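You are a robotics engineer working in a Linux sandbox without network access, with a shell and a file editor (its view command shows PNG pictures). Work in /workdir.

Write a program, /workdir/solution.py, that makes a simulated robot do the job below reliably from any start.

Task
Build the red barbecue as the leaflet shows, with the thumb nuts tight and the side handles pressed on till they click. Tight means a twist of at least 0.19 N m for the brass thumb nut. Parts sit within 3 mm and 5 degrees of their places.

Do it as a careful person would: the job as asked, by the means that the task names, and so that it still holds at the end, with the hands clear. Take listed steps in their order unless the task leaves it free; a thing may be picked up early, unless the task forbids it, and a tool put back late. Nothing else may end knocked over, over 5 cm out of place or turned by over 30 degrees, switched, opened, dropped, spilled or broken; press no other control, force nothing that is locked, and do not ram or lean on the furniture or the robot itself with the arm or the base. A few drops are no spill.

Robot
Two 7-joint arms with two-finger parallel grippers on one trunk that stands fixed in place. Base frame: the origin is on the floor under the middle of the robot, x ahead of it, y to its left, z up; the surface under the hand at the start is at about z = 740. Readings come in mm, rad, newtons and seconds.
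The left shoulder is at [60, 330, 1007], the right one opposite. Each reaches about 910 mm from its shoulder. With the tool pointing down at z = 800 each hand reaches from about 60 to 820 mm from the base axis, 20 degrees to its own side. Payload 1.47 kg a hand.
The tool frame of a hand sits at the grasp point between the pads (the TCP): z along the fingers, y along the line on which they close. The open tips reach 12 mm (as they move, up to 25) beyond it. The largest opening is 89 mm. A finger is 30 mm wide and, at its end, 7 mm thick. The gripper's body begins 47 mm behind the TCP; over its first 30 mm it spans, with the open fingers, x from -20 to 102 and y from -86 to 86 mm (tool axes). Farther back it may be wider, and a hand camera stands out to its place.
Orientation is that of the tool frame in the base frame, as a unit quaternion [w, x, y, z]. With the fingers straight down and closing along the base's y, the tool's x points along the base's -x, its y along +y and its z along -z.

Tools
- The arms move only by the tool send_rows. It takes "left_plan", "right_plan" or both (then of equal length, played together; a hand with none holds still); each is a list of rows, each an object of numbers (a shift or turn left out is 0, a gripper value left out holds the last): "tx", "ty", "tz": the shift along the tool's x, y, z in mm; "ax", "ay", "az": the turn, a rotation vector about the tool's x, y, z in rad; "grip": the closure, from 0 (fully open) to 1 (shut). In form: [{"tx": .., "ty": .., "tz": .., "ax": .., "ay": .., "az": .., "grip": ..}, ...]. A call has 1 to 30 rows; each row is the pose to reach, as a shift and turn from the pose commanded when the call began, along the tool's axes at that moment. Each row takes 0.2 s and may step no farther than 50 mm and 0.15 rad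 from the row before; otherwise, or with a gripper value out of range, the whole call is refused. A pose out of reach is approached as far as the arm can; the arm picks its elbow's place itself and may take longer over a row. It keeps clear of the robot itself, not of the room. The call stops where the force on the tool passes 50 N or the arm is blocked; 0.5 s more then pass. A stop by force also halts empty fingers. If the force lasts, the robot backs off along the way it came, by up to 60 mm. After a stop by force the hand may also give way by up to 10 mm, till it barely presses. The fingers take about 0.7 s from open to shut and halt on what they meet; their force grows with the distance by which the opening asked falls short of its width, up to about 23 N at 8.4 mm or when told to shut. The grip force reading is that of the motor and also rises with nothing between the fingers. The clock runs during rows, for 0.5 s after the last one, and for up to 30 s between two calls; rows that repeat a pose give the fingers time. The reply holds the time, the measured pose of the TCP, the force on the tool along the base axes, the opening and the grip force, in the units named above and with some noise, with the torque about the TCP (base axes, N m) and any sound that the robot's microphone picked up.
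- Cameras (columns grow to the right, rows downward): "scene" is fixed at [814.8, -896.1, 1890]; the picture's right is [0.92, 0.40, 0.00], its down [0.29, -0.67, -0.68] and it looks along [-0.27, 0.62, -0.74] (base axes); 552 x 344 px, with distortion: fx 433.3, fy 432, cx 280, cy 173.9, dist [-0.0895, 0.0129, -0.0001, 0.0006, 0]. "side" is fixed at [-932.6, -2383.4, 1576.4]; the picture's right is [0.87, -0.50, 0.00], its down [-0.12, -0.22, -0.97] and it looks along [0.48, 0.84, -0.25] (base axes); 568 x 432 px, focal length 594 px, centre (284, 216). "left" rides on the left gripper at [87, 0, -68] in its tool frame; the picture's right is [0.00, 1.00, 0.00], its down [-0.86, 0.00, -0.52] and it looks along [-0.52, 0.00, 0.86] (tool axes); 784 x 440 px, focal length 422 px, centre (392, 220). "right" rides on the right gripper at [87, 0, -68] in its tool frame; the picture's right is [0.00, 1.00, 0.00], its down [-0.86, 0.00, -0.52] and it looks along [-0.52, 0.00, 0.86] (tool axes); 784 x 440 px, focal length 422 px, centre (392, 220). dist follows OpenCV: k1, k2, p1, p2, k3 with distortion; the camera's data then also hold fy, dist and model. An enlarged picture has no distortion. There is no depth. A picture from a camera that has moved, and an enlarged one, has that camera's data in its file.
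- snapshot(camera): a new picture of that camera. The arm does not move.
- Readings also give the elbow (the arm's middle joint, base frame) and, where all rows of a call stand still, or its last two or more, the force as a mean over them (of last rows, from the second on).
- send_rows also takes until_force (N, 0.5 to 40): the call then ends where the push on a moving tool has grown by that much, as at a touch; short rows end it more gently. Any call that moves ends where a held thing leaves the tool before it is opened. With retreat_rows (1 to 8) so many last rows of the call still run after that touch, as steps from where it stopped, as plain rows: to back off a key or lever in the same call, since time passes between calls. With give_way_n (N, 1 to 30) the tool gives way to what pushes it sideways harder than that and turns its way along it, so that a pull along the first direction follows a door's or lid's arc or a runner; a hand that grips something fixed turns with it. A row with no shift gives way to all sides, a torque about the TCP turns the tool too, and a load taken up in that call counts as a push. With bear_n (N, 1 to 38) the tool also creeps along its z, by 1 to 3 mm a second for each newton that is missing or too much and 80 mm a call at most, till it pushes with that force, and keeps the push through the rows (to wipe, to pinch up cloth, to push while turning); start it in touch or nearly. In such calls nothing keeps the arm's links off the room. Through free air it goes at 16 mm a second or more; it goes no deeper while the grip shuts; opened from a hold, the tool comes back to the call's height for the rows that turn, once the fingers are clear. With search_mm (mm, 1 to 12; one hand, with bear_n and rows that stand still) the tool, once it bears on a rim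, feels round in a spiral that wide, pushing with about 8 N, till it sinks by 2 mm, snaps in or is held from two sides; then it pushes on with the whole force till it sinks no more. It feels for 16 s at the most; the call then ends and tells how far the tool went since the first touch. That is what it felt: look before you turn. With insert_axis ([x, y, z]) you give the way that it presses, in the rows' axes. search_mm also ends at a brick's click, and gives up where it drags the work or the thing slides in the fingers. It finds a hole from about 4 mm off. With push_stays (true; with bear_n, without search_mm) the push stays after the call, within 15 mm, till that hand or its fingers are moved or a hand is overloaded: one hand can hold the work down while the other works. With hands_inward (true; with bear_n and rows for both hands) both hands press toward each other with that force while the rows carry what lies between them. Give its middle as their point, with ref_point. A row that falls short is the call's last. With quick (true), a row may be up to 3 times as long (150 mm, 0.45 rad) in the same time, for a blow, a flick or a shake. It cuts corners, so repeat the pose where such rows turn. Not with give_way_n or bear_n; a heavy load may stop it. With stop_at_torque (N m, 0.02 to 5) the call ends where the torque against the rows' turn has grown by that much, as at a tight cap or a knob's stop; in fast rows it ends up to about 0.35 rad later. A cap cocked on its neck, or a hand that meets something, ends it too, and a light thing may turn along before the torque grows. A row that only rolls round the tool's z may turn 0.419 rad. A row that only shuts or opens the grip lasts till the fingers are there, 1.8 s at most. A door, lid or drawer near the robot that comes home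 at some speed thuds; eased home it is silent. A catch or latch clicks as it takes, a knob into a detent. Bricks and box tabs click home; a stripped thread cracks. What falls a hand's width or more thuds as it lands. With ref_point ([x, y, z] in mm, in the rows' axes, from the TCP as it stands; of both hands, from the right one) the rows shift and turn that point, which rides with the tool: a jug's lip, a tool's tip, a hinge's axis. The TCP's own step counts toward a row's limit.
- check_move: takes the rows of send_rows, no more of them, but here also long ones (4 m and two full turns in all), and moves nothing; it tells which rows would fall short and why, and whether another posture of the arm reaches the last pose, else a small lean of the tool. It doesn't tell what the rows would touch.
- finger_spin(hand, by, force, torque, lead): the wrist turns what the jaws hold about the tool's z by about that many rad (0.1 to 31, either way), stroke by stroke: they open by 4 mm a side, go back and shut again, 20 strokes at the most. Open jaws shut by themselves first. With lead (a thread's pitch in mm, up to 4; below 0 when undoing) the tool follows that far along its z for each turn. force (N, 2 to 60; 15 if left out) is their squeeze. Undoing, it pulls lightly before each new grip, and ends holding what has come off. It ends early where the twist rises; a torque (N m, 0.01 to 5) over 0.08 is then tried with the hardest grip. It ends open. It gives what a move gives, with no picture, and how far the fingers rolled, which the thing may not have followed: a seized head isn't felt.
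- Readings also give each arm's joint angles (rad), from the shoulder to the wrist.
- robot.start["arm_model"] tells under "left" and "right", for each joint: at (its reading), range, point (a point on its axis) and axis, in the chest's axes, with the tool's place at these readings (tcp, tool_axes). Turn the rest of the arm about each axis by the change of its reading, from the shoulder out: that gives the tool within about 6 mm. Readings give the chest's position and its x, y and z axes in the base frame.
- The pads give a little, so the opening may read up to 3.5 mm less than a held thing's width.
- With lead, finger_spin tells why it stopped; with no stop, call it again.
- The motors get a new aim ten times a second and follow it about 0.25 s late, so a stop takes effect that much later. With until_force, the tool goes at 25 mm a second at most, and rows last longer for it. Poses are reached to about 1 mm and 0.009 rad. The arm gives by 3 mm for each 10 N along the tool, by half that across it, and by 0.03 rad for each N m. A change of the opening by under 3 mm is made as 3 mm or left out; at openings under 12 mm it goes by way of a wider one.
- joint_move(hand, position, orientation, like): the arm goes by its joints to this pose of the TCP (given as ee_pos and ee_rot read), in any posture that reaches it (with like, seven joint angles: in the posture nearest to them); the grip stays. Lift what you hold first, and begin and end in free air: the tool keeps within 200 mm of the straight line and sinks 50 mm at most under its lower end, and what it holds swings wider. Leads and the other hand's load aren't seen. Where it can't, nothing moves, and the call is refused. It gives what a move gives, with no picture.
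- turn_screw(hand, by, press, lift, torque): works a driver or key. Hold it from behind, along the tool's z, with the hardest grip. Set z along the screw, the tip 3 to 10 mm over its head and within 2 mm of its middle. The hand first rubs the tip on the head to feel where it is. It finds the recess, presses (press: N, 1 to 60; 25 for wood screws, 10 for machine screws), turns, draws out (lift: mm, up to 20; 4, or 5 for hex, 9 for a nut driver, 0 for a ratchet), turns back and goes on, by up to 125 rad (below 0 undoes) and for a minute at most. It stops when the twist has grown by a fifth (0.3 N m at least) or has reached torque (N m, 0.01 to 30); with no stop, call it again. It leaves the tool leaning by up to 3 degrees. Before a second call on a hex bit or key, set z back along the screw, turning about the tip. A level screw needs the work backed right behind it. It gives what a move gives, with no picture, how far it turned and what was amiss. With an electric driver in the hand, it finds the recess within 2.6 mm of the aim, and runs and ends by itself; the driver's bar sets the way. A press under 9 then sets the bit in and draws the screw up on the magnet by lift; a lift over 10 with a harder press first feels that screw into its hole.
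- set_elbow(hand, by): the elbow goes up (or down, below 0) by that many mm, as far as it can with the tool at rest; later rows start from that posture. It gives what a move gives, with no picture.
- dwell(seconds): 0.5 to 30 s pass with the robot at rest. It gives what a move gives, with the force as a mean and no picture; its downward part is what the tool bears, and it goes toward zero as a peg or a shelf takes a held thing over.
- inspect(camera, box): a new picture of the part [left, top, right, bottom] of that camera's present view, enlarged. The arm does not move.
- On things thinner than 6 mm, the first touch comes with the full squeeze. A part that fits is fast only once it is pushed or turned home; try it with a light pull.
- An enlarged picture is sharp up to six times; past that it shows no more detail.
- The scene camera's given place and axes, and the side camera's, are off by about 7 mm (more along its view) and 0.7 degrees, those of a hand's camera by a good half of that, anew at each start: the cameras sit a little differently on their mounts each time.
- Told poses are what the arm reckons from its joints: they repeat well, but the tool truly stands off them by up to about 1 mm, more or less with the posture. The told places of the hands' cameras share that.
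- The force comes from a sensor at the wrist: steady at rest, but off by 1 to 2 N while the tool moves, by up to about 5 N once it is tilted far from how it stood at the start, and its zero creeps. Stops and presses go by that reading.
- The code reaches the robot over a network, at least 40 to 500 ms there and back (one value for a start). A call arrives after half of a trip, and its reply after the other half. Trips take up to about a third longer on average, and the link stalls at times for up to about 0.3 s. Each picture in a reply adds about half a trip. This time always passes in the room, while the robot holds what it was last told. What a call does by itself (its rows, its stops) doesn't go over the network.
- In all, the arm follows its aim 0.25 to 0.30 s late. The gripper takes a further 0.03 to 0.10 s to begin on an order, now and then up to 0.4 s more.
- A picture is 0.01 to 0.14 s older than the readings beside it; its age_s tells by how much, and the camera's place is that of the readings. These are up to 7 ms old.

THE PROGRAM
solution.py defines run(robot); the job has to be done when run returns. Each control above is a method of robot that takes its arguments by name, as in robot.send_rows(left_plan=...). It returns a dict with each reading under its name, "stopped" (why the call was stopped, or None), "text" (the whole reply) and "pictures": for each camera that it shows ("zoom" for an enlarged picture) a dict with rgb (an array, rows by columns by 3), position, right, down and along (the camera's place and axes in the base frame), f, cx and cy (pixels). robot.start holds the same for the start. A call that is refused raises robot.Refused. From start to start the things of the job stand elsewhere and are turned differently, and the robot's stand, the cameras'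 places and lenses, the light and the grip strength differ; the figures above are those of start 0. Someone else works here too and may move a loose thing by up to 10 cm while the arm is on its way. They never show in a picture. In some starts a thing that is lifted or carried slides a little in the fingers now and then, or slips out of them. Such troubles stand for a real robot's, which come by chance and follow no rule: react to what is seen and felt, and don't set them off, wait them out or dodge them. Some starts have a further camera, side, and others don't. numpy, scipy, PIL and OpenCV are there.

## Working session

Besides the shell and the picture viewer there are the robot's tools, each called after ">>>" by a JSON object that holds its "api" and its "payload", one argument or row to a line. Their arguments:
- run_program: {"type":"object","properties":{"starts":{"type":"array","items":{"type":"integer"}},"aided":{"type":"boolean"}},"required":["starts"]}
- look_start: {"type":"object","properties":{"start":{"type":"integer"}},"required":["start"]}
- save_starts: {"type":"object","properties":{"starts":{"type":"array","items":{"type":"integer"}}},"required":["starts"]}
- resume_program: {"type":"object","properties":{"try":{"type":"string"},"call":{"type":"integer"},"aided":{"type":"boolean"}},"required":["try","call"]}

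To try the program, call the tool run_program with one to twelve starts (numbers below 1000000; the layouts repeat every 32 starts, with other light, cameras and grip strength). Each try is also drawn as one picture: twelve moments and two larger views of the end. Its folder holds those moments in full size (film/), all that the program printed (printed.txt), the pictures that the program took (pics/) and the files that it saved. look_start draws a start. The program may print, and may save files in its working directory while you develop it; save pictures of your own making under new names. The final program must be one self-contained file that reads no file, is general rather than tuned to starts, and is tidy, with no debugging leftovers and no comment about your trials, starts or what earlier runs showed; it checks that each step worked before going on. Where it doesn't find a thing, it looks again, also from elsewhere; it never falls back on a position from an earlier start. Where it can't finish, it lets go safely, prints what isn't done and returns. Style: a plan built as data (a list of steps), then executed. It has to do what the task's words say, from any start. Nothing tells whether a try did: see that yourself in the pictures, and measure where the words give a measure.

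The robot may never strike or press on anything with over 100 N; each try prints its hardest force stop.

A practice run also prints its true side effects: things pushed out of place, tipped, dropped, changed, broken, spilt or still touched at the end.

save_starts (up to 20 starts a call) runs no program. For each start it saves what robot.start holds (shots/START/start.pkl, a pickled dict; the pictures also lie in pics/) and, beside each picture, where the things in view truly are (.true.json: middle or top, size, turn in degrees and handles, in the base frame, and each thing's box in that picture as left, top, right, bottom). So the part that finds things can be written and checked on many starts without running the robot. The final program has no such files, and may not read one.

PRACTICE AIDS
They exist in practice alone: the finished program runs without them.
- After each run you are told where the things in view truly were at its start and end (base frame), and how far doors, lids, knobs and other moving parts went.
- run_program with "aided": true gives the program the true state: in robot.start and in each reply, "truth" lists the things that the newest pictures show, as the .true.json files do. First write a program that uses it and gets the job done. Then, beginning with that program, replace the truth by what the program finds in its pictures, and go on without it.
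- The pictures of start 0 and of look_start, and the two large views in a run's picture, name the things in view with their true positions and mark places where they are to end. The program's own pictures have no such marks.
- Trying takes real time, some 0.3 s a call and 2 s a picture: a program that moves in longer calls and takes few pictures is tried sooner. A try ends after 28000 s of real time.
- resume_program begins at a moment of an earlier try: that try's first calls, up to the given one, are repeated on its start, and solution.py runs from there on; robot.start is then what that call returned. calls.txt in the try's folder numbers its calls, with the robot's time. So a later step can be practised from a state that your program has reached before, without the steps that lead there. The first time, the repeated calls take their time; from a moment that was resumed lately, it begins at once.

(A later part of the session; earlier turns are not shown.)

View /workdir/tmp/a.png

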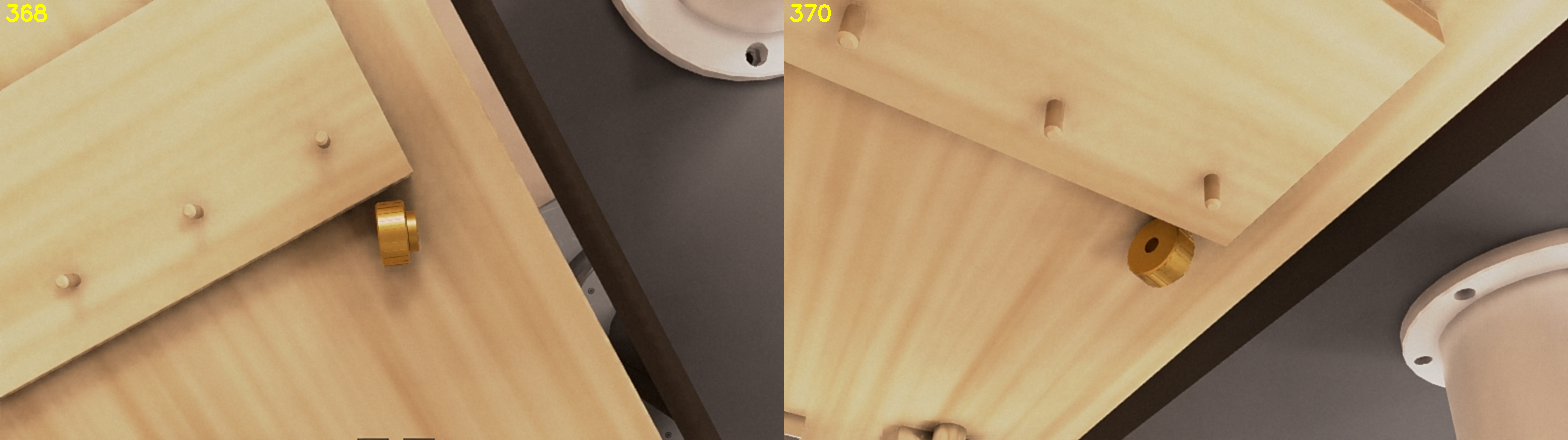

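```bash
cd /workdir; ls src; wc -l src/*; cat build.sh; cat src/85_plan.py
```

```text
10_geometry.py
15_models.py
20_vision.py
25_finding.py
27_search.py
30_kinematics.py
40_arms.py
50_bench.py
60_survey.py
70_planner.py
80_fitter.py
85_plan.py
   242 src/10_geometry.py
   122 src/15_models.py
   307 src/20_vision.py
   208 src/25_finding.py
   150 src/27_search.py
    88 src/30_kinematics.py
   116 src/40_arms.py
   241 src/50_bench.py
   259 src/60_survey.py
   318 src/70_planner.py
   365 src/80_fitter.py
   198 src/85_plan.py
  2614 total
#!/bin/bash
# build.sh            -> clean solution.py
# build.sh dev/x.py   -> solution.py with hooks and an experiment's own run()
cd /workdir
cat src/*.py > solution.py
if [ -n "$1" ]; then cat dev/hooks.py "$@" >> solution.py; fi
python3 -m py_compile solution.py


# ---------------------------------------------------------------------------------------------
# The plan
# ---------------------------------------------------------------------------------------------

@dataclass(eq=False)
class Step:
    """A part, its seat in the firebox's frame, and how it is fastened there."""
    name: str
    kind: Kind
    seat: np.ndarray
    fastening: str = None


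def row(kind, names, x, ys, z, yaw=0.0, fastening=None):
    return [Step(f"{name} {kind.name}".strip(), kind, flat(x, y, z, yaw), fastening) for name, y in zip(names, ys)]


THREE = ("left", "middle", "right")
PLAN = [
    *row(BURNER, THREE, STUD_X, BAYS, BURNER_SEAT),
    *row(NUT, THREE, STUD_X, BAYS, BURNER_SEAT + TAB, fastening="screw"),
    *row(CHANNEL, HANDS, 12, (59, -59), 58.8, np.pi / 2),
    *row(TENT, THREE, 0, BAYS, 81),
    *row(GRATE, THREE[::-1], 0, BAYS[::-1], 104.8),
    *row(HANDLE, HANDS, 0, (209, -209), 79, fastening="click"),
    *row(CUP, [""], -102, [-212], 47),
    *row(POST, HANDS, 112, (192, -192), 75),
    *row(RACK, [""], 112, [0], 183, np.pi / 2),
]
MOST_TRIES = 18
SEARCH_TRIES = 4        # what a try counts for that has to search the whole table for the part
STANDOFF = {None: 0.0, "screw": 8.0, "click": 3.0}      # how high over its seat a part rests before it is fastened


class Builder(Fastener):
    """Carries out the plan."""

    def choose_way(self, step, parts):
        """The next way for one of these parts; one that has fallen into the firebox comes first."""
        for self.part in parts:
            if self.part.rough and not self.confirm(self.part):
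                raise Trouble(f"the {step.kind.name} isn't where it was")
        goal = self.firebox.pose @ step.seat
        halts = [self.firebox.pose @ later.seat for later in self.open_steps()[1:]
                 if later.kind is step.kind and not later.fastening]
        fallen = [part for part in parts if self.in_firebox(part)]
        way = self.next_way(fallen or sorted(parts, key=lambda part: -part.middle()[1] * step.seat[1, 3]), goal,
                            self.turners(goal) if step.fastening == "screw" else (), halts)
        self.part = way.part
        return way

    def mount(self, step, way):
        """Moves a part to a seat and fastens it, or else to where that is easier."""
        hand, part, seat = way.hand, way.part, inverse(self.firebox.pose) @ way.end
        if way.dragged:
            self.drag(way)
            return
        if way.first:
            self.hand_over(way)
        if seat[2, 3] > 30:
            self.post_lookout(way)
        if not way.first:
            self.take(way)
        if seat[2, 3] <= 30:
            self.put_down(hand, way.end)
            return
        self.heard, part.fastened = "", False
        self.seat(hand, seat, STANDOFF[step.fastening])
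        if step.fastening == "screw":
            self.start_thread(hand)
        if step.fastening == "click":
            self.click(hand, part, (16.0, 26.0))
        self.let_go(hand)
        if step.fastening == "screw":
            self.screw(hand, part)
        self.rise_from(hand, part)
        self.check_seated(hand, part, seat, 0.0 if part.fastened else STANDOFF[step.fastening])

    def fasten(self, step, part):
        """Fastens a part that is loose in its seat."""
        if step.fastening == "click":
            hand = self.press(part)
        else:
            hand = self.reach_round(part)
            self.screw(hand, part)
            self.rise_from(hand, part)
        self.check_seated(hand, part, step.seat, 0.0)

    def check_seated(self, hand, part, seat, standoff):
        """Looks whether the part sits in the seat: from where the hands are and, in doubt, from all sides."""
        for closely in (False, True):
            part.pose = raised(nearest_alike(part, self.firebox.pose @ seat), standoff / 2)
            with contextlib.suppress(Trouble):
                views = self.look_round(part, 3) if closely else self.watch(hand)
                self.measure(part, views, SEATED, part.pose @ pose(part.model.middle))
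                if misfit(part, self.firebox.pose @ seat, standoff) < TOLERANCE:
                    return
        raise Trouble(f"the {part.kind.name} doesn't sit in its seat")

    def advance(self, step):
        """Does the next thing that the step needs; it is done once a part has been seen fast in its seat."""
        parts = self.parts_for(step)
        seat, standoff = self.firebox.pose @ step.seat, STANDOFF[step.fastening]
        seated = [part for part in parts if misfit(part, seat, standoff) < TOLERANCE]
        self.lookout = None
        self.part = (seated or parts or [Part(step.kind.model, self.firebox.pose, step.kind)])[0]
        if not parts:
            raise Trouble(f"no {step.kind.name} is to be seen")
        if not seated:
            self.mount(step, self.choose_way(step, parts))
        elif step.fastening and not self.part.fastened:
            self.fasten(step, self.part)
        else:
            self.part.step, self.misses = step, []

    def parts_for(self, step):
        return [part for part in self.parts if part.kind is step.kind and not part.step]

    def open_steps(self):
        return [step for step in PLAN if not any(part.step is step for part in self.parts)]

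    def resting_place(self, hand):
        """A pose in which the hand can leave its part: on a free spot or where it came from, level if it can be."""
        part, in_hand = self.held[hand]
        spots = [itertools.islice(self.free_spots(part, tilt), 20) for tilt in (0, 0.3, -0.3)]
        spots.insert(0 if part.kind is POST else 1, [self.source])
        for spot in itertools.chain(*spots):
            place = self.stance(hand, part, raised(spot, 6), inverse(in_hand))[1]
            if place is not None:
                return place
        raise Trouble(f"there is no room to put the {part.kind.name} down")

    def free_hands(self):
        """Puts down what the hands hold, and lifts them clear."""
        for hand, (part, _) in list(self.held.items()):
            if self.grips(hand, part.kind) and self.lift(hand):
                self.put_down(hand, self.resting_place(hand))
            elif hand in self.held:
                self.load(hand)
                del self.held[hand]
        for hand in HANDS:
            if self.room(hand, self.aim[hand], self.joints(hand), ROOM) < ROOM or self.aim[hand][2, 3] < TABLE_Z + 150:
                self.grip(hand, self.opening(hand) + PLAY)
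                self.move(hand, pose(60 * self.way_up(self.aim[hand], True)) @ self.aim[hand], step=5.0, until_force=18)

    def recover(self):
        self.free_hands()
        self.look_again(self.part)

    def persist(self, action, *arguments):
        """Does something and, after any trouble, gets ready to go on."""
        try:
            action(*arguments)
        except Trouble as trouble:
            print(f"Trying again, because {trouble}.")
            for _ in range(2):
                with contextlib.suppress(Trouble):
                    return self.recover()
            self.recover()

    def build(self):
        try:
            self.survey()
        except Trouble as trouble:
            print(f"Looking round again, because {trouble}.")
            self.survey()
        tries = collections.Counter()
        while self.open_steps():
            step = self.open_steps()[0]
            tries[step] += 1 if self.parts_for(step) else SEARCH_TRIES
            if tries[step] > MOST_TRIES:
                raise Trouble(f"the {step.name} wasn't fitted in many tries")
            self.persist(self.advance, step)

    def withdraw(self):
        """Leaves the hands empty and clear; a part that can't be carried to a free spot is set straight down."""
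        with contextlib.suppress(Trouble):
            self.free_hands()
        for hand, (part, _) in list(self.held.items()):
            with contextlib.suppress(Trouble):
                self.move(hand, raised(self.aim[hand], TABLE_Z - self.aim[hand][2, 3]), step=5.0, until_force=5)
                self.let_go(hand)
                self.rise_from(hand, part)
        with contextlib.suppress(Trouble):
            self.go_home()


def run(robot):
    builder = Builder(robot)
    try:
        builder.build()
    except Trouble as trouble:
        print(f"Stopping, because {trouble}.")
    builder.withdraw()
    undone = [step.name for step in builder.open_steps()]
    print(f"Not done: {', '.join(undone)}." if undone else "The barbecue is built.")
```

```bash
cd /workdir; cat src/70_planner.py
```

```text
# ---------------------------------------------------------------------------------------------
# Choosing hands and holds
# ---------------------------------------------------------------------------------------------

PLAY = 6.0          # how much wider than a part the fingers open, at the least
MOST_COST = 7.0
STAND_BACK = flat(0, 0, -190)


@functools.cache
def holds_of(kind):
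    """The costs and the tool poses, in the part's frame, of the ways to hold it; the cheapest first."""
    tip, holds = fingertip(kind.width), []
    pad = np.array([(x, 0, tip - z) for x in range(-15, 16) for z in range(43)])
    for heading, (rank, along) in itertools.product((0, np.pi)[:1 + (kind.turns == 1)], enumerate(kind.holds)):
        cost = 0.15 * rank + 0.05 * heading
        for lean in np.arange(-15, 16) * 0.1:
            tool = pointing_down((0, 0, 0), heading, lean)
            points = carry(tool, pad)
            lift = kind.sides[0] - points[:, 2].min()
            touch = points[points[:, 2] + lift <= kind.sides[1]].mean(0)
            holds.append((cost + 1.2 * abs(lean), flat(along - touch[0], 0, lift) @ tool))
        for lean, share, side in itertools.product(np.arange(-31, 32) * 0.1, (0.25, 0.75), (0, -11, 11)):
            if not kind.turns or (abs(lean) < 1.2 and not rank):
                spot = (along, 0, np.interp(share, (0, 1), kind.sides))
                holds.append((cost + 1.5 + 0.4 * abs(lean) + 0.03 * abs(side),
                              pointing_down(spot, heading, lean) @ flat(side, 0, 4 - tip)))
    if kind is BURNER:
        holds += [(cost + 1.0 + abs(roll), rolled(kind, roll) @ hold) for cost, hold in holds[::5] if cost < 0.8
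                  for roll in (-0.6, -0.3, 0.3, 0.6)]
    if kind is CUP:
        fingers, flange = gripper_model(round(kind.width), False), Thing(Model([rod(25.5, 22.5, 27.5)]), np.eye(4))
        holds += [(cost + 0.3, rolled(kind, np.pi) @ hold) for cost, hold in holds]
        holds = [(cost, hold) for cost, hold in holds if clearance(Thing(fingers, hold), [flange], 1) > 0]
    return sorted(holds, key=lambda hold: hold[0])


def rolled(kind, angle):
    """The turn of a part about its length."""
    return pose(kind.model.middle, (angle, 0, 0)) @ pose(-kind.model.middle)


@functools.cache
def passing_holds_of(kind):
    """The same for a part that lies on its side or its back; they leave room for the other hand."""
    size, holds = kind.model.high - kind.model.low, []
    rolls = 12 if kind is BURNER else 4 if abs(size[2] - kind.width) < 2.5 else 2 if kind.turns else 1
    lengthwise = pose(kind.model.middle, (0, 0 if kind.turns else np.pi / 2, 0))
    for roll, skew, heading, lean, along, shallow in itertools.product(
            np.arange(rolls) * 2 * np.pi / rolls, (0, -0.13, 0.13)[:1 + 2 * (kind is TENT)], (0, np.pi), (0, 0.4, 0.8),
            (-45, -30, -15, 15, 30, 45), (0, 3, 13)[:2 + (kind is TENT)]):
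        if abs(along) < size.max() / 2 - 10:
            depth = min(size[2], kind.width) / 2 - 2 - shallow - 15 * np.sin(lean)
            tool = pointing_down((along, 0, -depth), heading, lean) @ flat(0, 0, -fingertip(kind.width))
            holds.append((abs(along) / 50 + 1.2 * lean + shallow / 10,
                          lengthwise @ pose(turn=(roll + skew, 0, 0)) @ tool))
    return holds


@functools.cache
def presses_of(kind):
    """The costs and the tool poses, in the part's frame, that have the shut fingertips on the middle of its top."""
    top, presses = np.r_[kind.model.middle[:2], kind.model.high[2]], []
    for lean, heading in itertools.product((0, 0.25, -0.25, 0.5, -0.5, 0.75, 1.0), HEADINGS):
        tool = pointing_down((0, 0, 0), heading, lean)
        corners = carry(tool, gripper_model(0, False).corners)
        presses.append((0.6 * abs(lean), pose(top - corners[corners[:, 2] < corners[:, 2].min() + 0.5].mean(0)) @ tool))
    return presses


@functools.cache
def spins(count):
    return np.array([flat(0, 0, 0, 2 * np.pi * index / count) for index in range(count)])


def alike(kind, place):
    """The poses in which a part looks the same as at this one."""
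    return place @ spins(kind.turns or 24)


def nearest_alike(part, place):
    """The pose nearest to the part's own in which it looks the same as at this one."""
    turn = yaw_of(inverse(place) @ part.pose)
    return place @ flat(0, 0, 0, turn - wrap(turn, 2 * np.pi / part.kind.turns) if part.kind.turns else turn)


@dataclass
class Way:
    """How a hand moves a part from one pose to another."""
    cost: float
    part: Part = None
    hand: str = None
    hold: np.ndarray = None
    start: np.ndarray = None
    end: np.ndarray = None
    dragged: bool = False
    first: object = None    # the other hand's way, if that passes the part on


class Planner(Surveyor):
    """Works out which hand takes which part, and how."""

    def __init__(self, robot):
        super().__init__(robot)
        self.misses = []        # the hands and tool poses with which the work on a part failed

    def way_up(self, tool, empty):
        """The shift for each mm that the tool rises from this pose.

        It backs out from under the firebox, and empty fingers keep to their own plane.
        """
        tips = carry(tool, (0, 0, 20))
        way = -tool[:3, 2] if tips[2] < TABLE_Z + 35 and self.over_firebox(tips, 20) else UP
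        way = way - empty * (way @ tool[:3, 1]) * tool[:3, 1]
        return way / max(way[2], 0.4)

    def gap(self, part, tool, opening):
        """The room round the gripper on its way to this pose, up to 8 mm; shut, it comes from behind."""
        gripper, obstacles = Thing(gripper_model(round(opening), True), tool), self.obstacles(part)
        gap, way = 8.0, self.way_up(tool, True) if opening else -tool[:3, 2]
        for height in (0, 14, 40):
            gap = clearance(gripper.at(pose(height * way) @ tool), obstacles, gap) if gap > 0 else gap
        return gap

    def effort(self, hand, part, tool, opening, limit):
        """The cost of working on the part with the tool at this pose; inf if that can't be done within the limit."""
        joints, strain = best_posture(hand, tool)
        misses = [np.dot(apart(tool, miss), (1, 50)) for who, miss in self.misses if who == hand]
        extra = crossing(hand, tool) + sum(1.2 * (off < 12) + 0.4 * (off < 100) for off in misses)
        if strain + extra >= limit:
            return np.inf
        above, strain_above = best_posture(hand, raised(tool, 90), joints, 0.1)
        limb_gap = self.limb_room(hand, joints, 15)
        if above is None or limb_gap < 3 or any(self.elbow_room(hand, *stance, [ASIDE[OTHER[hand]]]) < ELBOW_ROOM
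                                                for stance in ((tool, joints), (raised(tool, 90), above))):
            return np.inf
        gap = self.gap(part, tool, opening)
        cramp = 0.02 * (8 - gap) ** 2 + 0.2 * (15 - limb_gap) if gap > 0.5 else np.inf
        return max(strain, strain_above) + cramp + extra

    def stance(self, hand, part, place, hold):
        """The least cost of holding the part at this place, and its pose for that."""
        kind = part.kind
        on_stud = kind is NUT and place[2, 3] > TABLE_Z + BURNER_SEAT and tilt_of(place) < 0.01
        places = alike(kind, place)[::12 if on_stud else 1]
        tools = places @ hold
        lowest = (tools[:, 2, :3] @ gripper_model(round(kind.width), True).corners.T).min(1) + tools[:, 2, 3]
        handy = ((tools[:, 2, 2] < 0.1) & (np.abs(tools[:, 2, 1]) < 0.6) & (lowest > TABLE_Z + 0.8)
                 & (np.linalg.norm(tools[:, :3, 3] - WRIST_TO_TCP[2] * tools[:, :3, 2] - SHOULDER[hand], axis=1) < 730))
        best = (np.inf, None)
        for turned in sorted(places[handy], key=lambda turned: best_posture(hand, turned @ hold)[1]):
            cost = self.effort(hand, part, turned @ hold, kind.width + PLAY, best[0])
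            best = (cost, turned) if cost < best[0] else best
        return best

    def best_way(self, parts, goal, memo, turners=(), limit=MOST_COST):
        """The cheapest way to move one of the parts, rather an early one, to the goal.

        If hands are named that are to turn it there, one of these takes it, with little lean.
        """
        def stance(part, place):
            key = (hand, id(part), id(hold), place.tobytes())
            if key not in memo:
                memo[key] = self.stance(hand, part, place, hold)
            return memo[key]

        best = Way(limit)
        for (cost, hold), hand in itertools.product(holds_of(parts[0].kind)[:7 if turners else None], turners or HANDS):
            for rank, part in enumerate(parts):
                spent = cost + 0.4 * rank
                if spent < best.cost:
                    taking, start = stance(part, part.pose)
                    if spent + taking < best.cost:
                        setting, end = stance(part, goal)
                        if spent + taking + setting < best.cost:
                            best = Way(spent + taking + setting, part, hand, hold, start, end)
        return best

    def free_spots(self, part, tilt=0.0):
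        """Poses on the table with room round them, those handy for both hands first."""
        spots = carry(self.table.pose, area((0, 0), TABLE.high[:2] - 60, 0, 25))
        spots = spots[~self.over_firebox(spots, 20)]
        far = np.max([np.linalg.norm(spots - SHOULDER[hand], axis=1) for hand in HANDS], axis=0)
        yaws = np.arange(4 if tilt else 1 + (part.kind.turns > 0)) * np.pi / 2
        attitude = pose(turn=(0, tilt, 0)) @ pose(-part.model.middle)
        taken, obstacles, room = [], self.obstacles(part), 45 if tilt else 22
        for spot in spots[np.argsort(far)]:
            if all(np.linalg.norm(spot - other) > 60 for other in taken):
                places = [on_table(part, flat(*spot, yaw) @ attitude) for yaw in yaws]
                places = [place for place in places if all(
                    clearance(part.at(raised(place, height)), obstacles, room) >= room for height in (0, 40, 80))]
                taken += [spot] * bool(places)
                yield from places

    def halting_way(self, parts, goal, turners, halts, memo, limit):
        """The way to a halt from which the part can be taken on to the goal."""
        best = Way(limit)
        for part in parts:
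            for halt in itertools.chain(halts, itertools.islice(self.free_spots(part), 8)):
                first = self.best_way([part], halt, memo, limit=best.cost - 1.2)
                if first.part:
                    start, part.pose = part.pose, halt
                    first.cost += 1.2 + self.best_way([part], goal, memo, turners, best.cost - 1.2 - first.cost).cost
                    part.pose = start
                    best = first if first.cost < best.cost - 0.01 else best
        return best

    def slides_of(self, part):
        """The lengths and the ends of the straight ways over the table that are free for a part, the shortest first."""
        obstacles, slides = self.obstacles(part), []
        for heading in np.arange(24) * np.pi / 12 + yaw_of(self.table.pose):
            for length in np.arange(15, 260, 15):
                moved = part.at(pose((length * np.cos(heading), length * np.sin(heading), 0)) @ part.pose)
                if not over_table(self.table, moved.middle(), 35) or clearance(moved, obstacles, 4) < 4:
                    break
                slides.append((length, moved.pose))
        return sorted(slides, key=lambda slide: slide[0])

    def dragging_way(self, part):
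        """The way to drag a part, with the fingertips on its top, to where it is easy to take.

        On a heat tent they go behind the ridge.
        """
        def ease(place, limit):
            costs = [cost + self.stance(hand, part, place, hold)[0] for cost, hold in plain for hand in HANDS]
            return min([limit] + costs)

        plain = [(cost, hold) for cost, hold in holds_of(part.kind) if cost < 1][::9]
        best = Way(ease(part.pose, MOST_COST) - 1.0)
        for length, end in self.slides_of(part):
            spent = length / 120 + (ease(end, best.cost) if length / 120 < best.cost else 0)
            across = (part.kind is TENT) * (inverse(part.pose) @ end)[1, 3] / length
            behind = flat(0, -10 * across, -4.2 * abs(across))
            for (cost, press), hand in itertools.product(presses_of(part.kind), HANDS):
                press, worst, limit = behind @ press, 0, (best.cost - spent) * 3 - cost
                for share in np.linspace(0, 1, length // 40 + 2):
                    if worst < limit:
                        worst = max(worst, self.effort(hand, part, between(part.pose, end, share) @ press, 0, limit))
                if worst < limit:
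                    best = Way(spent + (cost + worst) / 3, part, hand, press, part.pose, end, True)
        return best

    def righting_way(self, part, limit):
        """The way to turn a round part so far that it falls from its head on its side, or from its side on its foot."""
        best, memo, start = Way(limit), {}, part.pose
        for halt in itertools.islice(self.free_spots(part, 1.83 if tilt_of(start) > 2.2 else 0.26), 32):
            way = self.best_way([part], halt, memo, limit=min(best.cost, MOST_COST))
            if way.part and tilt_of(start) > 2.2:
                part.pose = on_table(part, halt @ pose(turn=(0, np.pi / 2 - 1.83, 0)))
                way.cost += self.righting_way(part, best.cost - way.cost).cost
                part.pose = start
            best = way if way.part and way.cost < best.cost - 0.01 else best
            if best.part and best.cost < (8 if tilt_of(start) > 2.2 else 4):
                break
        return best

    def meeting(self, part, holds):
        """The cost and the part's pose of the easiest meeting of the two hands with these holds."""
        def cost_at(place, limit):
            cost, stances = 0, {}
            for hand, back in itertools.product(HANDS, (False, True)):
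                tool = place @ holds[hand] @ (STAND_BACK if back else np.eye(4))
                joints, strain = best_posture(hand, tool) if tool[2, 2] < 0.3 else (None, np.inf)
                cost, stances[hand, back] = cost + (strain + crossing(hand, tool)) / 2, (hand, tool, joints)
                if cost >= limit or self.room(hand, tool, joints, 45) < 45:
                    return np.inf
            pairs = [[limb_points(hand, stances[hand, False][2]) for hand in HANDS]]
            pairs += [[self.arm_points(*stances[hand, hand == backed]) for hand in HANDS] for backed in HANDS]
            return cost if min(cdist(*pair).min() for pair in pairs) > 2 * LIMB_RADIUS + ELBOW_ROOM else np.inf

        grippers = [Thing(gripper_model(round(part.kind.width + 2 * PLAY), True), hold) for hold in holds.values()]
        best = (np.inf, None)
        if all(clearance(one.at(one.pose @ flat(0, 0, -back)), [other], 5) >= 5
               for one, other in (grippers, grippers[::-1]) for back in (0, 20, 40)):
            for turn, y in itertools.product(Rotation.random(200, random_state=0).as_rotvec(), (0, -130, 130)):
                place = pose((450, y, TABLE_Z + 270), turn) @ pose(-part.model.middle)
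                best = min(best, (cost_at(place, best[0]), place), key=lambda option: option[0])
        return best

    def passing_way(self, part, goal):
        """The way to the goal, or else to the table, for a part that one hand has to pass to the other."""
        def options(hand, holds, place):
            found = ((cost, hold, *self.stance(hand, part, place, hold)) for cost, hold in holds)
            return [(cost + more, hold, at) for cost, hold, more, at in found if at is not None]

        plain = [(cost, hold) for cost, hold in holds_of(part.kind) if cost < 1.5][::3]
        picks = {hand: options(hand, passing_holds_of(part.kind), part.pose) for hand in HANDS}
        for end in itertools.chain([goal], itertools.islice(self.free_spots(part), 2 * (part.kind is not POST))):
            ways = [Way(cost + more, part, OTHER[giver], spin @ hold, None, at @ inverse(spin),
                        first=Way(cost, part, giver, pick, start))
                    for giver in HANDS if picks[giver] for more, hold, at in options(OTHER[giver], plain, end)
                    for cost, pick, start in picks[giver] for spin in spins(part.kind.turns or 4)]
            for way in sorted(ways, key=lambda way: way.cost)[:400]:
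                cost, way.first.end = self.meeting(part, {way.hand: way.hold, way.first.hand: way.first.hold})
                if cost < 3:
                    return way
        return Way(np.inf)

    def next_way(self, parts, goal, turners, halts):
        """The way to the goal, or else one that makes that easier."""
        memo = {}
        best = self.best_way(parts, goal, memo, turners)
        if best.cost > 2.0 and parts[0].kind is not POST:
            way = self.halting_way(parts, goal, turners, halts, memo, best.cost)
            best = way if way.part else best
        for part in parts:
            lying = part.pose[2, 3] < TABLE_Z + 3 and tilt_of(part.pose) < 0.1
            if lying and best.cost > 3.5 and not best.dragged:
                way = self.dragging_way(part)
                best = way if way.part else best
            if not best.part and tilt_of(part.pose) > 0.2:
                tumbles = part.kind in (NUT, CUP)
                best = self.righting_way(part, 2 * MOST_COST) if tumbles else self.passing_way(part, goal)
        if not best.part:
            raise Trouble(f"no hand can take a {parts[0].kind.name} to its place")
        return best
```

```bash
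cd /workdir; cat src/60_survey.py src/27_search.py
```

```text
# ---------------------------------------------------------------------------------------------
# Knowing where everything is
# ---------------------------------------------------------------------------------------------

def area(centre, half, z, step=30.0):
    """Points on a level rectangle."""
    xs, ys = (np.linspace(middle - size, middle + size, int(2 * size / step) + 2) for middle, size in zip(centre, half))
    return np.array([(x, y, z) for x in xs for y in ys])


class Surveyor(Bench):
    """Finds the things on the table, and finds them again when they have moved."""

    def look(self, target, distances, fault, hands=HANDS, headings=HEADINGS, zoom_on=None):
        """A picture of the target from where the fault is least."""
        choices = [(hand, *self.viewpoint(hand, target, distances, fault, headings))
                   for hand in hands if hand not in self.held]
        hand, tool, _ = min(choices, key=lambda choice: choice[2])
        if tool is None:
            raise Trouble(f"no hand can look at {target.round()}")
        self.travel(hand, tool)
        return self.snap(hand, zoom_on)

    def look_round(self, part, count):
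        """Enlarged pictures of a part from different sides."""
        target, blockers, views = part.middle(), self.things(part), []
        points = part.probes()[::len(part.model.probes) // 60 + 1]
        length = part.pose[:3, :3] @ (part.model.high - part.model.low > 80) * (part.kind is not GRATE)

        def fault(sight):
            ray = unit(sight.camera[:3, 3] - target)
            return (5 * (1 - sight.shows(points, blockers).mean()) + (1 - ray[2]) + 2 * abs(ray @ length)
                    + 2.5 * repeats(sight, views, target, 0.8))

        for _ in range(count):
            views.append(self.look(target, (270 + part.radius() * 2 / 3,), fault,
                                   zoom_on=surroundings(points, 35 + part.radius() / 4)))
        if self.in_firebox(part):
            self.register(views, False)
        return views

    def cover(self, views, points, enough):
        """Adds pictures to the views until all these points have been seen well enough from above."""
        blockers = [thing for thing in self.things() if thing not in self.parts]

        def worth(sight):
            return sight.shows(points, blockers) * unit(sight.camera[:3, 3] - points)[:, 2] ** 2

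        def fault(sight):
            return 6 * (1 - worth(sight) @ focus / focus.sum()) + 3 * repeats(sight, views, target, 0.4)

        hidden = np.any([thing.model.hides(carry(inverse(thing.pose), points), 1e5 * UP, 12) for thing in blockers], 0)
        lack = np.where(hidden, 0, enough - sum(map(worth, views))).clip(0)
        near = np.exp(-(cdist(points, points) / 120) ** 2)
        while (near @ lack ** 2).max() > 0.8:
            worst = np.argmax(near @ lack ** 2)
            target, total = points[worst], lack.sum()
            focus = lack * (0.3 + near[worst])
            views.append(self.look(target, (400,), fault, ["left" if target[1] > 0 else "right"]))
            lack = (lack - worth(views[-1])).clip(0)
            if lack.sum() > total - 3:
                lack[near[worst] > 0.4] = 0

    def assembly(self):
        """The firebox with the parts that have been fitted, as one thing; and all other things."""
        fitted = [part for part in self.parts if part.step]
        return joined(self.firebox, *fitted), self.things(self.firebox, *fitted)

    def find_firebox(self, spots):
        """Looks for the firebox from above these spots in turn; gives the picture that showed it."""
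        for hand, spot in itertools.product(HANDS, spots):
            self.travel(hand, looking_at((*spot, TABLE_Z), 470, 0, -0.1))
            view, guess = self.snap(hand), self.assembly()[0].at(flat(*spot, TABLE_Z))
            poses = scan(guess, [view], [], grid((150, 10), (200, 10), 0, 0, 0, (0.4, 0.05)), 10, count=4)
            found = best_fit(guess, poses, [view], [], (10, 10, 8, 0.01, 0.01, 0.05), (8, 4, 2, 1))
            if found.match > 0.45:
                self.shift_firebox(flat(*found.pose[:2, 3], TABLE_Z, yaw_of(found.pose)))
                return view
        raise Trouble("the firebox isn't to be seen")

    def register(self, views, anew):
        """Corrects each view's camera by the firebox, which may first be found anew; tells whether any shows it."""
        (whole, blockers), shown = self.assembly(), False
        findings = [locate(whole, [view], blockers, *STANDING, whole.pose) for view in views]
        surest = whole.at(max(findings, key=Fit.evidence).pose)
        for view, standing in zip(views, findings):
            if apart(standing.pose, surest.pose)[0] > 5:
                agreeing = fit(surest, [view], blockers, STANDING[0], (2.5, 1.5, 0.8, 0.4))
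                standing = agreeing if agreeing.merit() > standing.merit() - 0.15 else standing
            seen = fit(whole.at(standing.pose), [view], blockers, (1, 1, 1, 0.003, 0.003, 0.003), (1.5, 0.8, 0.4),
                       view.camera)
            if seen.match > 0.38 and seen.count > 120:
                if anew and not shown:
                    self.shift_firebox(standing.pose)
                view.camera, shown = self.firebox.pose @ inverse(seen.pose) @ view.camera, True
        return shown

    def look_into_firebox(self, hand, heading):
        points = carry(self.firebox.pose, area((0, 40 * SIDE[hand]), (120, 140), 90))
        target = points.mean(0)

        def fault(sight):
            return 4 * (1 - sight.shows(points, []).mean()) + 3 * (1 - unit(sight.camera[:3, 3] - target)[2])

        return self.look(target, (300, 380), fault, [hand], heading + np.array([-0.4, 0, 0.4]))

    def calibrate_cameras(self, views):
        """Calibrates the cameras on the firebox; tells whether several views of each agree."""
        told = {hand: inverse(self.stands[hand]) @ self.aim[hand] for hand in HANDS}
        calibrate(self.firebox, views, self.stands, self.mounts, True)
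        agreeing = calibrate(self.firebox, views, self.stands, self.mounts, False)
        self.aim = {hand: self.stands[hand] @ told[hand] for hand in HANDS}
        return min(agreeing.values()) >= 2

    def find_table_and_leaflet(self, views):
        covers = self.things(self.leaflet)
        poses = scan(self.table, views, covers, grid((120, 4), (120, 4), 0, 0, 0, (0.06, 0.01)), 4, count=4)
        found = best_fit(self.table, poses, views, covers, (5, 5, 0, 0, 0, 0.01), (6, 3, 1.5))
        if not found.convinces():
            raise Trouble("the edges of the table aren't to be seen")
        self.table.pose, self.leaflet.pose = found.pose, found.pose @ flat(160, 0)
        poses = scan(self.leaflet, views, covers, grid((80, 4), (80, 4), 0, 0, 0, (0.12, 0.02)), 4)
        self.leaflet.pose = best_fit(self.leaflet, poses, views, covers, (10, 10, 0, 0, 0, 0.02), (6, 3, 1.5)).pose

    def missing(self, kind):
        return kind.count - sum(part.kind is kind for part in self.parts)

    def places_on_table(self, kind, views):
        """The poses at which the views seem to show missing parts of this kind, as they were laid out."""
        centre, half = self.table.pose[:3, 3], TABLE.high[:2] + (15, 100)
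        if kind is not POST:
            beds = [part for part in self.parts if kind is NUT and part.kind is not NUT and not part.step]
            return find_lying(kind, self.missing(kind), views, self.table, self.things(self.board, *beds), centre, half)
        found = find_board(views, self.things(self.board), centre, half)
        if found.match > 0.42 and not (self.board and apart(self.board.pose, found.pose)[0] < 8):
            self.board = Thing(BOARD, settled(Thing(BOARD, found.pose)))
        posts = [Thing(POST.model, self.board.pose @ hole) for hole in BOARD_HOLES if self.board]
        return [post.pose for post in posts if clearance(post, self.parts, 1.0) > 0][:self.missing(POST)]

    def find_parts(self, views, kinds=KINDS):
        """Adds the parts that are still missing and that the views show on the table."""
        for kind in filter(self.missing, kinds):
            self.parts += [Part(kind.model, place, kind, rough=kind is NUT)
                           for place in self.places_on_table(kind, views)]

    def over_firebox(self, points, margin=0.0):
        return (np.abs(carry(inverse(self.firebox.pose), points)[..., :2]) - margin < (160, 240)).all(-1)

    def in_firebox(self, part):
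        return part.middle()[2] > TABLE_Z + 40 and self.over_firebox(part.middle())

    def shift_firebox(self, new_pose):
        """Sets the firebox's pose; the parts that rest on it go along."""
        loads = [part for part, _ in self.held.values()]
        for part in self.parts:
            if part not in loads and self.in_firebox(part):
                part.pose = new_pose @ inverse(self.firebox.pose) @ part.pose
        self.firebox.pose = new_pose

    def confirm(self, part):
        """Looks closely at a part that may rest in any attitude; it stays known only if it is there."""
        self.parts = [other for other in self.parts if other is not part]
        views, things, centre = self.look_round(part, 2 if part.kind is NUT else 3), self.things(), part.middle()
        if part.kind is NUT:
            covers = self.things(self.board, *self.parts)
            spots = brass_spots(views, self.table, covers, self.parts, centre, (16, 16, 16), 2)
            seen, distinct = fit_nut(next(spots, centre), views, things), True
        else:
            search = Search(part.kind, views, [self.table, *things], centre[2])
            places = search.places(centre, np.full(3, 25 + part.radius() / 3), 3)
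            seen = fit_any_way_up(part.kind, places + [part.pose], views, things)
            distinct = search.bears_out(seen.pose)
        if distinct and seen.convinces() and seen.match > 0.45:
            part.pose, part.rough = settled(part.at(seen.pose)), False
            self.parts.append(part)
        return part in self.parts

    def review(self, views):
        """Corrects the poses of the loose parts that the views show, and forgets those that have gone."""
        for part in [part for part in self.parts if not part.step]:
            blockers = self.things(part)
            showing = [view for view in views if view.shows(part.probes(), blockers).mean() > 0.6]
            if showing:
                seen = fit(part, showing, blockers, LYING[0], (3, 1.5, 1), pose(part.middle()))
                if seen.convinces():
                    part.pose = settled(part.at(seen.pose))
                else:
                    self.parts.remove(part)

    def guesses(self, part, views, reach):
        """Poses that a missing part may have: on the table, where it was, or in any attitude within reach of that."""
        yield from self.places_on_table(part.kind, views)
        if rests(part, self.things()):
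            yield part.pose
        room = surroundings(carry(self.table.pose, TABLE.corners), 60)
        low, high = np.maximum(part.middle() - reach, room.min(0)), np.minimum(part.middle() + reach, room.max(0))
        centre, half = np.r_[(low + high)[:2] / 2, TABLE_Z + 75], np.r_[(high - low)[:2] / 2, 75]
        if part.kind is NUT:
            spots = brass_spots(views, self.table, self.things(), self.parts, centre, half, 5)
            yield from map(nut_at, itertools.islice(spots, 4))
        else:
            yield from Search(part.kind, views, [self.table, *self.things()], centre[2]).places(centre, half, 3)

    def look_again(self, part):
        """Looks for a part ever farther round where it last was, and for other things that have moved."""
        self.parts = [other for other in self.parts if other is not part]
        self.call("send_rows", left_plan=[{"grip": 1.0}], right_plan=[{"grip": 1.0}])
        views, tried = [self.look_into_firebox("left", np.pi / 2)], []
        if not self.register(views, True):
            views = [self.find_firebox([self.firebox.pose[:2, 3]])]
        points = carry(self.table.pose, area((0, 0), TABLE.high[:2] - 10, 10, 40))
        points[self.over_firebox(points), 2] = TABLE_Z + FIREBOX.high[2] + 15
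        for reach, enough in ((220, 2.2), (1500, 1.4), (1500, 2.8)):
            self.cover(views, points[np.linalg.norm((points - part.middle())[:, :2], axis=1) < reach], enough)
            self.review(views)
            for guess in (Part(part.model, place, part.kind) for place in self.guesses(part, views, reach)):
                if all(np.linalg.norm(guess.middle() - spot) > 15 for spot in tried):
                    tried.append(guess.middle())
                    with contextlib.suppress(Trouble):
                        self.confirm(guess)
                if not self.missing(part.kind):
                    break
            self.find_parts(views, [kind for kind in KINDS if kind is not part.kind])
            if not self.missing(part.kind):
                return

    def survey(self):
        """Finds the firebox, calibrates both cameras on it, and finds all the other things."""
        self.call("send_rows", left_plan=[{"grip": 1.0}], right_plan=[{"grip": 1.0}])
        self.go_home()
        views = [self.find_firebox([(560, 90), (520, 230), (560, -60)])]
        self.leaflet = Thing(LEAFLET, self.firebox.pose @ flat(150, 0))
        self.table = Thing(TABLE, flat(*self.firebox.pose[:2, 3], TABLE_Z))
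        self.cover(views, carry(self.table.pose, area((20, 0), TABLE.high[:2] - 20, 10, 40)), 1.0)
        for headings in ((np.pi / 2, -np.pi / 2), (0.0, np.pi), (0.8, -0.8)):
            views += [self.look_into_firebox(hand, heading) for hand in HANDS for heading in headings]
            if self.calibrate_cameras(views):
                break
        else:
            raise Trouble("the cameras could not be calibrated on the firebox")
        self.find_table_and_leaflet(views)
        for enough in (1.4, 2.8, 4.2):
            self.cover(views, carry(self.table.pose, area((0, 0), TABLE.high[:2] - 10, 10, 40)), enough)
            self.find_parts(views)
            if not any(map(self.missing, KINDS)):
                break


def repeats(sight, views, target, angle):
    """By how much the views see the target from less than this angle off the sight."""
    ray = unit(sight.camera[:3, 3] - target)
    return sum(max(0.0, angle - np.linalg.norm(ray - unit(view.camera[:3, 3] - target))) for view in views)


def surroundings(points, margin):
    """The corners of a box round the points."""
    return np.array(list(itertools.product(*zip(points.min(0) - margin, points.max(0) + margin))))


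# ---------------------------------------------------------------------------------------------
# Finding parts that have fallen
# ---------------------------------------------------------------------------------------------

def unexplained_edges(view, things, scale):
    """The directions of the picture's edges that none of these things accounts for."""
    blur = max(0.5 * scale, 1.2)
    directions = edge_directions(view.colours(blur / 2), blur, view.grain)
    known = np.zeros((*directions.shape[:2], 12), bool)
    for thing in things:
        points, tangents = visible_edges(thing, view, [], 5000)
        pixels = view.pixels(points)
        right, down = (view.pixels(points + tangents) - pixels).T
        columns, rows = pixels.round().astype(int).T
        known[rows, columns, np.round(np.arctan2(down, right) * 12 / np.pi).astype(int) % 12] = True
    width = 2 * round(1.5 * scale + 1.5) + 1
    known = ndimage.maximum_filter(known, (width, width, 3), mode="wrap")
    own = np.round(np.arctan2(directions[..., 1:], directions[..., :1]) * 6 / np.pi).astype(int) % 12
    hidden = silhouette(view, [*view.grippers, *(thing for thing in things if thing.model is LEAFLET)], 4)
    return directions * ~(np.take_along_axis(known, own, 2) | hidden[..., None])


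class Search:
    """Finds a part that rests in any attitude.

    Many poses of its middle are tried, and the best of them climb to where they agree better with the pictures.
    """

    # The blur in mm, the poses that climb, and the edge points that they are judged by.
    ROUNDS = ((7, 300, 40), (5, 300, 60), (4, 200, 80), (3, 150, 100), (2, 100, 150), (1.5, 60, 250))

    def __init__(self, kind, views, things, level):
        model = Model(kind.model.solids)
        self.middle, self.random = pose(model.middle), np.random.default_rng(0)
        self.edges = [(view, view.scale_at(level), unexplained_edges(view, things, view.scale_at(level)))
                      for view in views]
        cells = np.c_[model.points / 5, np.abs(model.tangents) * 1.5, model.normals.sum(1) * 0.7].round()
        chosen = self.random.permutation(np.unique(cells, axis=0, return_index=True)[1])
        self.points, self.tangents = model.points[chosen] - self.middle[:3, 3], model.tangents[chosen]
        self.normals, self.sharp = model.normals[chosen], model.sharp[chosen]

    def scores(self, turns, places, blur, most):
        """How well each pose agrees with the pictures, judged by so many edge points."""
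        turns, points = turns.as_matrix(), self.points[:most]
        total = -0.01 * (TABLE_Z - 3 - places[:, 2] - (turns[:, 2] @ points.T).min(1)).clip(0)
        for view, scale, directions in self.edges:
            rays = np.einsum("nij,ni->nj", turns, unit(view.camera[:3, 3] - places))
            first, second = np.float32(rays @ self.normals[:most].transpose(1, 2, 0))
            length = np.sqrt(1.001 - np.float32(rays @ self.tangents[:most].T) ** 2)
            shown = np.where(self.sharp[:most], length * (np.maximum(first, second) > 0),
                             (length - np.abs(first + second)).clip(0))
            blurred = cv2.GaussianBlur(directions, (0, 0), blur * scale)
            total += (agreement(view, blurred, points, self.tangents[:most], turns, places) * shown).mean(1)
        return total

    def bears_out(self, place):
        """Whether the pictures show edges at this pose that belong to nothing else."""
        middle = (place @ self.middle)[None]
        score = self.scores(Rotation.from_matrix(middle[:, :3, :3]), middle[:, :3, 3], 1.0, 400)[0]
        return score > 0.028 * len(self.edges)

    def best(self, turns, places, blur, most, count, crowd, gap):
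        """Which poses are the best; no more than a crowd of them lie within the gap of each other."""
        order = np.argsort(-self.scores(turns, places, blur, most))
        near, chosen = cdist(places[order], places[order]) < gap, np.zeros(len(order), bool)
        for rank in range(len(order)):
            chosen[rank] = (near[rank] & chosen).sum() < crowd
        return order[chosen][:count]

    def climb(self, turns, places, blur, most, brood=20):
        """For each pose, the best of some poses near it."""
        steps = self.random.normal(size=(len(places), brood, 6))
        steps *= self.random.uniform(size=(len(places), brood, 1)) * blur
        steps[:, 0] = 0
        steps, parents, extent = steps.reshape(-1, 6), np.arange(len(places)).repeat(brood), self.points.std(0)
        turns = turns[parents] * Rotation.from_rotvec(steps[:, 3:] / np.sqrt((extent ** 2).sum() - extent ** 2))
        places = places[parents] + turns.apply(steps[:, :3] * (1 + extent / 8))
        best = self.scores(turns, places, blur, most).reshape(-1, brood).argmax(1) + np.arange(0, len(places), brood)
        return turns[best], places[best]

    def sown(self, centre, half, count):
        """The best of many random poses that have the middle in this box, and rather lie on a side than lean."""
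        angles = self.random.normal(size=(count, 3)) * (9, 0.3, 0.3) * self.random.uniform(size=(count, 1)) ** 0.7
        angles += self.random.integers(4, size=(count, 3)) * (np.pi / 2, 0, np.pi / 2)
        turns = Rotation.from_euler("ZYX", angles)
        places = centre + self.random.uniform(-1, 1, (count, 3)) * half
        best = np.argsort(-self.scores(turns, places, 7, 40))[:int(300 / np.sqrt(np.prod(half) / 1e6 + 1))]
        return turns[best], places[best]

    def places(self, centre, half, count):
        """The likeliest poses that have the middle in this box."""
        turns, places = zip(*(self.sown(centre, half, 30000) for _ in range(int(np.prod(half) / 1e6) + 1)))
        turns, places = Rotation.concatenate(turns), np.vstack(places)
        for blur, climbers, most in self.ROUNDS:
            best = self.best(turns, places, blur, most, climbers, climbers // 4, min(half))
            turns, places = self.climb(*self.climb(turns[best], places[best], blur, most), blur, most)
        return [pose(places[index], turns[index].as_rotvec()) @ inverse(self.middle)
                for index in self.best(turns, places, 1.5, 400, count, 1, min(half) / 2)]


def rests(thing, things):
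    """Whether the thing touches the table or one of the things, sinking into these no more than onto a peg."""
    height, gap = thing.probes()[:, 2].min() - TABLE_Z, clearance(thing, things, 8)
    return height > -4 and gap > -8.5 and min(height, gap) < 5


def toppled(thing):
    """The pose that the thing falls into on the bare table."""
    middle = thing.model.middle
    faces = ConvexHull(thing.model.corners - middle).equations
    down = normal = -thing.pose[2, :3]
    for _ in range(20):
        normal = faces[np.argmin(faces[:, :3] @ normal / faces[:, 3]), :3]
    turn = unit(np.cross(normal, down)) * np.arccos(min(normal @ down, 1))
    return on_table(thing, thing.pose @ pose(middle, turn) @ pose(-middle))


def fit_any_way_up(kind, places, views, things):
    """The best fit of a part that has about one of these poses, but may be rolled over or turned end for end."""
    middle, long = pose(kind.model.middle), np.eye(3)[0 if kind.turns else 2]
    spread = np.r_[2, 2, 2, np.where(long, 0.2 * (kind.turns > 0), 0.06)]
    rolls = {BURNER: 8, POST: 2}.get(kind, 4)

    def tried(place):
        thing = Thing(kind.model, place)
        thing.pose = fit(thing, views, things, spread, (3, 1.5), place @ middle).pose
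        shifts = grid(*((size, 1.5) for size in 1.5 + long * thing.radius() / 2), 0, 0, 0)
        thing.pose = scan(thing, views, things, shifts, 1.5, thing.pose @ middle, 1)[0]
        return fit(thing, views, things, spread, (1.5, 0.8, 0.4), thing.pose @ middle)

    def support(seen):
        upright = 1.05 if tilt_of(seen.pose) < 0.8 else 1.0
        resting = 1.0 if rests(Thing(kind.model, seen.pose), things) else 0.6
        return seen.evidence() * upright * resting

    def turned(place):
        return [tried(place @ middle @ flat(0, 0, 0, end) @ pose(turn=(roll, 0, 0)) @ inverse(middle))
                for roll in np.arange(rolls) * 2 * np.pi / rolls for end in (0, np.pi)[:1 + (kind.turns == 1)]]

    best = max(turned(places[0]) + [tried(place) for place in places[1:]], key=support)
    best = max([best] + turned(best.pose), key=support)
    thing = Thing(kind.model, best.pose)
    if clearance(thing, things, 4) < 4:
        return best
    thing.pose, frame = toppled(thing), pose(thing.middle())
    starts = [thing.pose] + scan(thing, views, things, grid((28, 2), (28, 2), 0, 0, 0, 0), 2.0, frame)
    lying = best_fit(thing, starts, views, things, LYING[0], (1.5, 0.8, 0.4), frame)
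    return lying if lying.merit() > best.merit() - 0.1 else best
```

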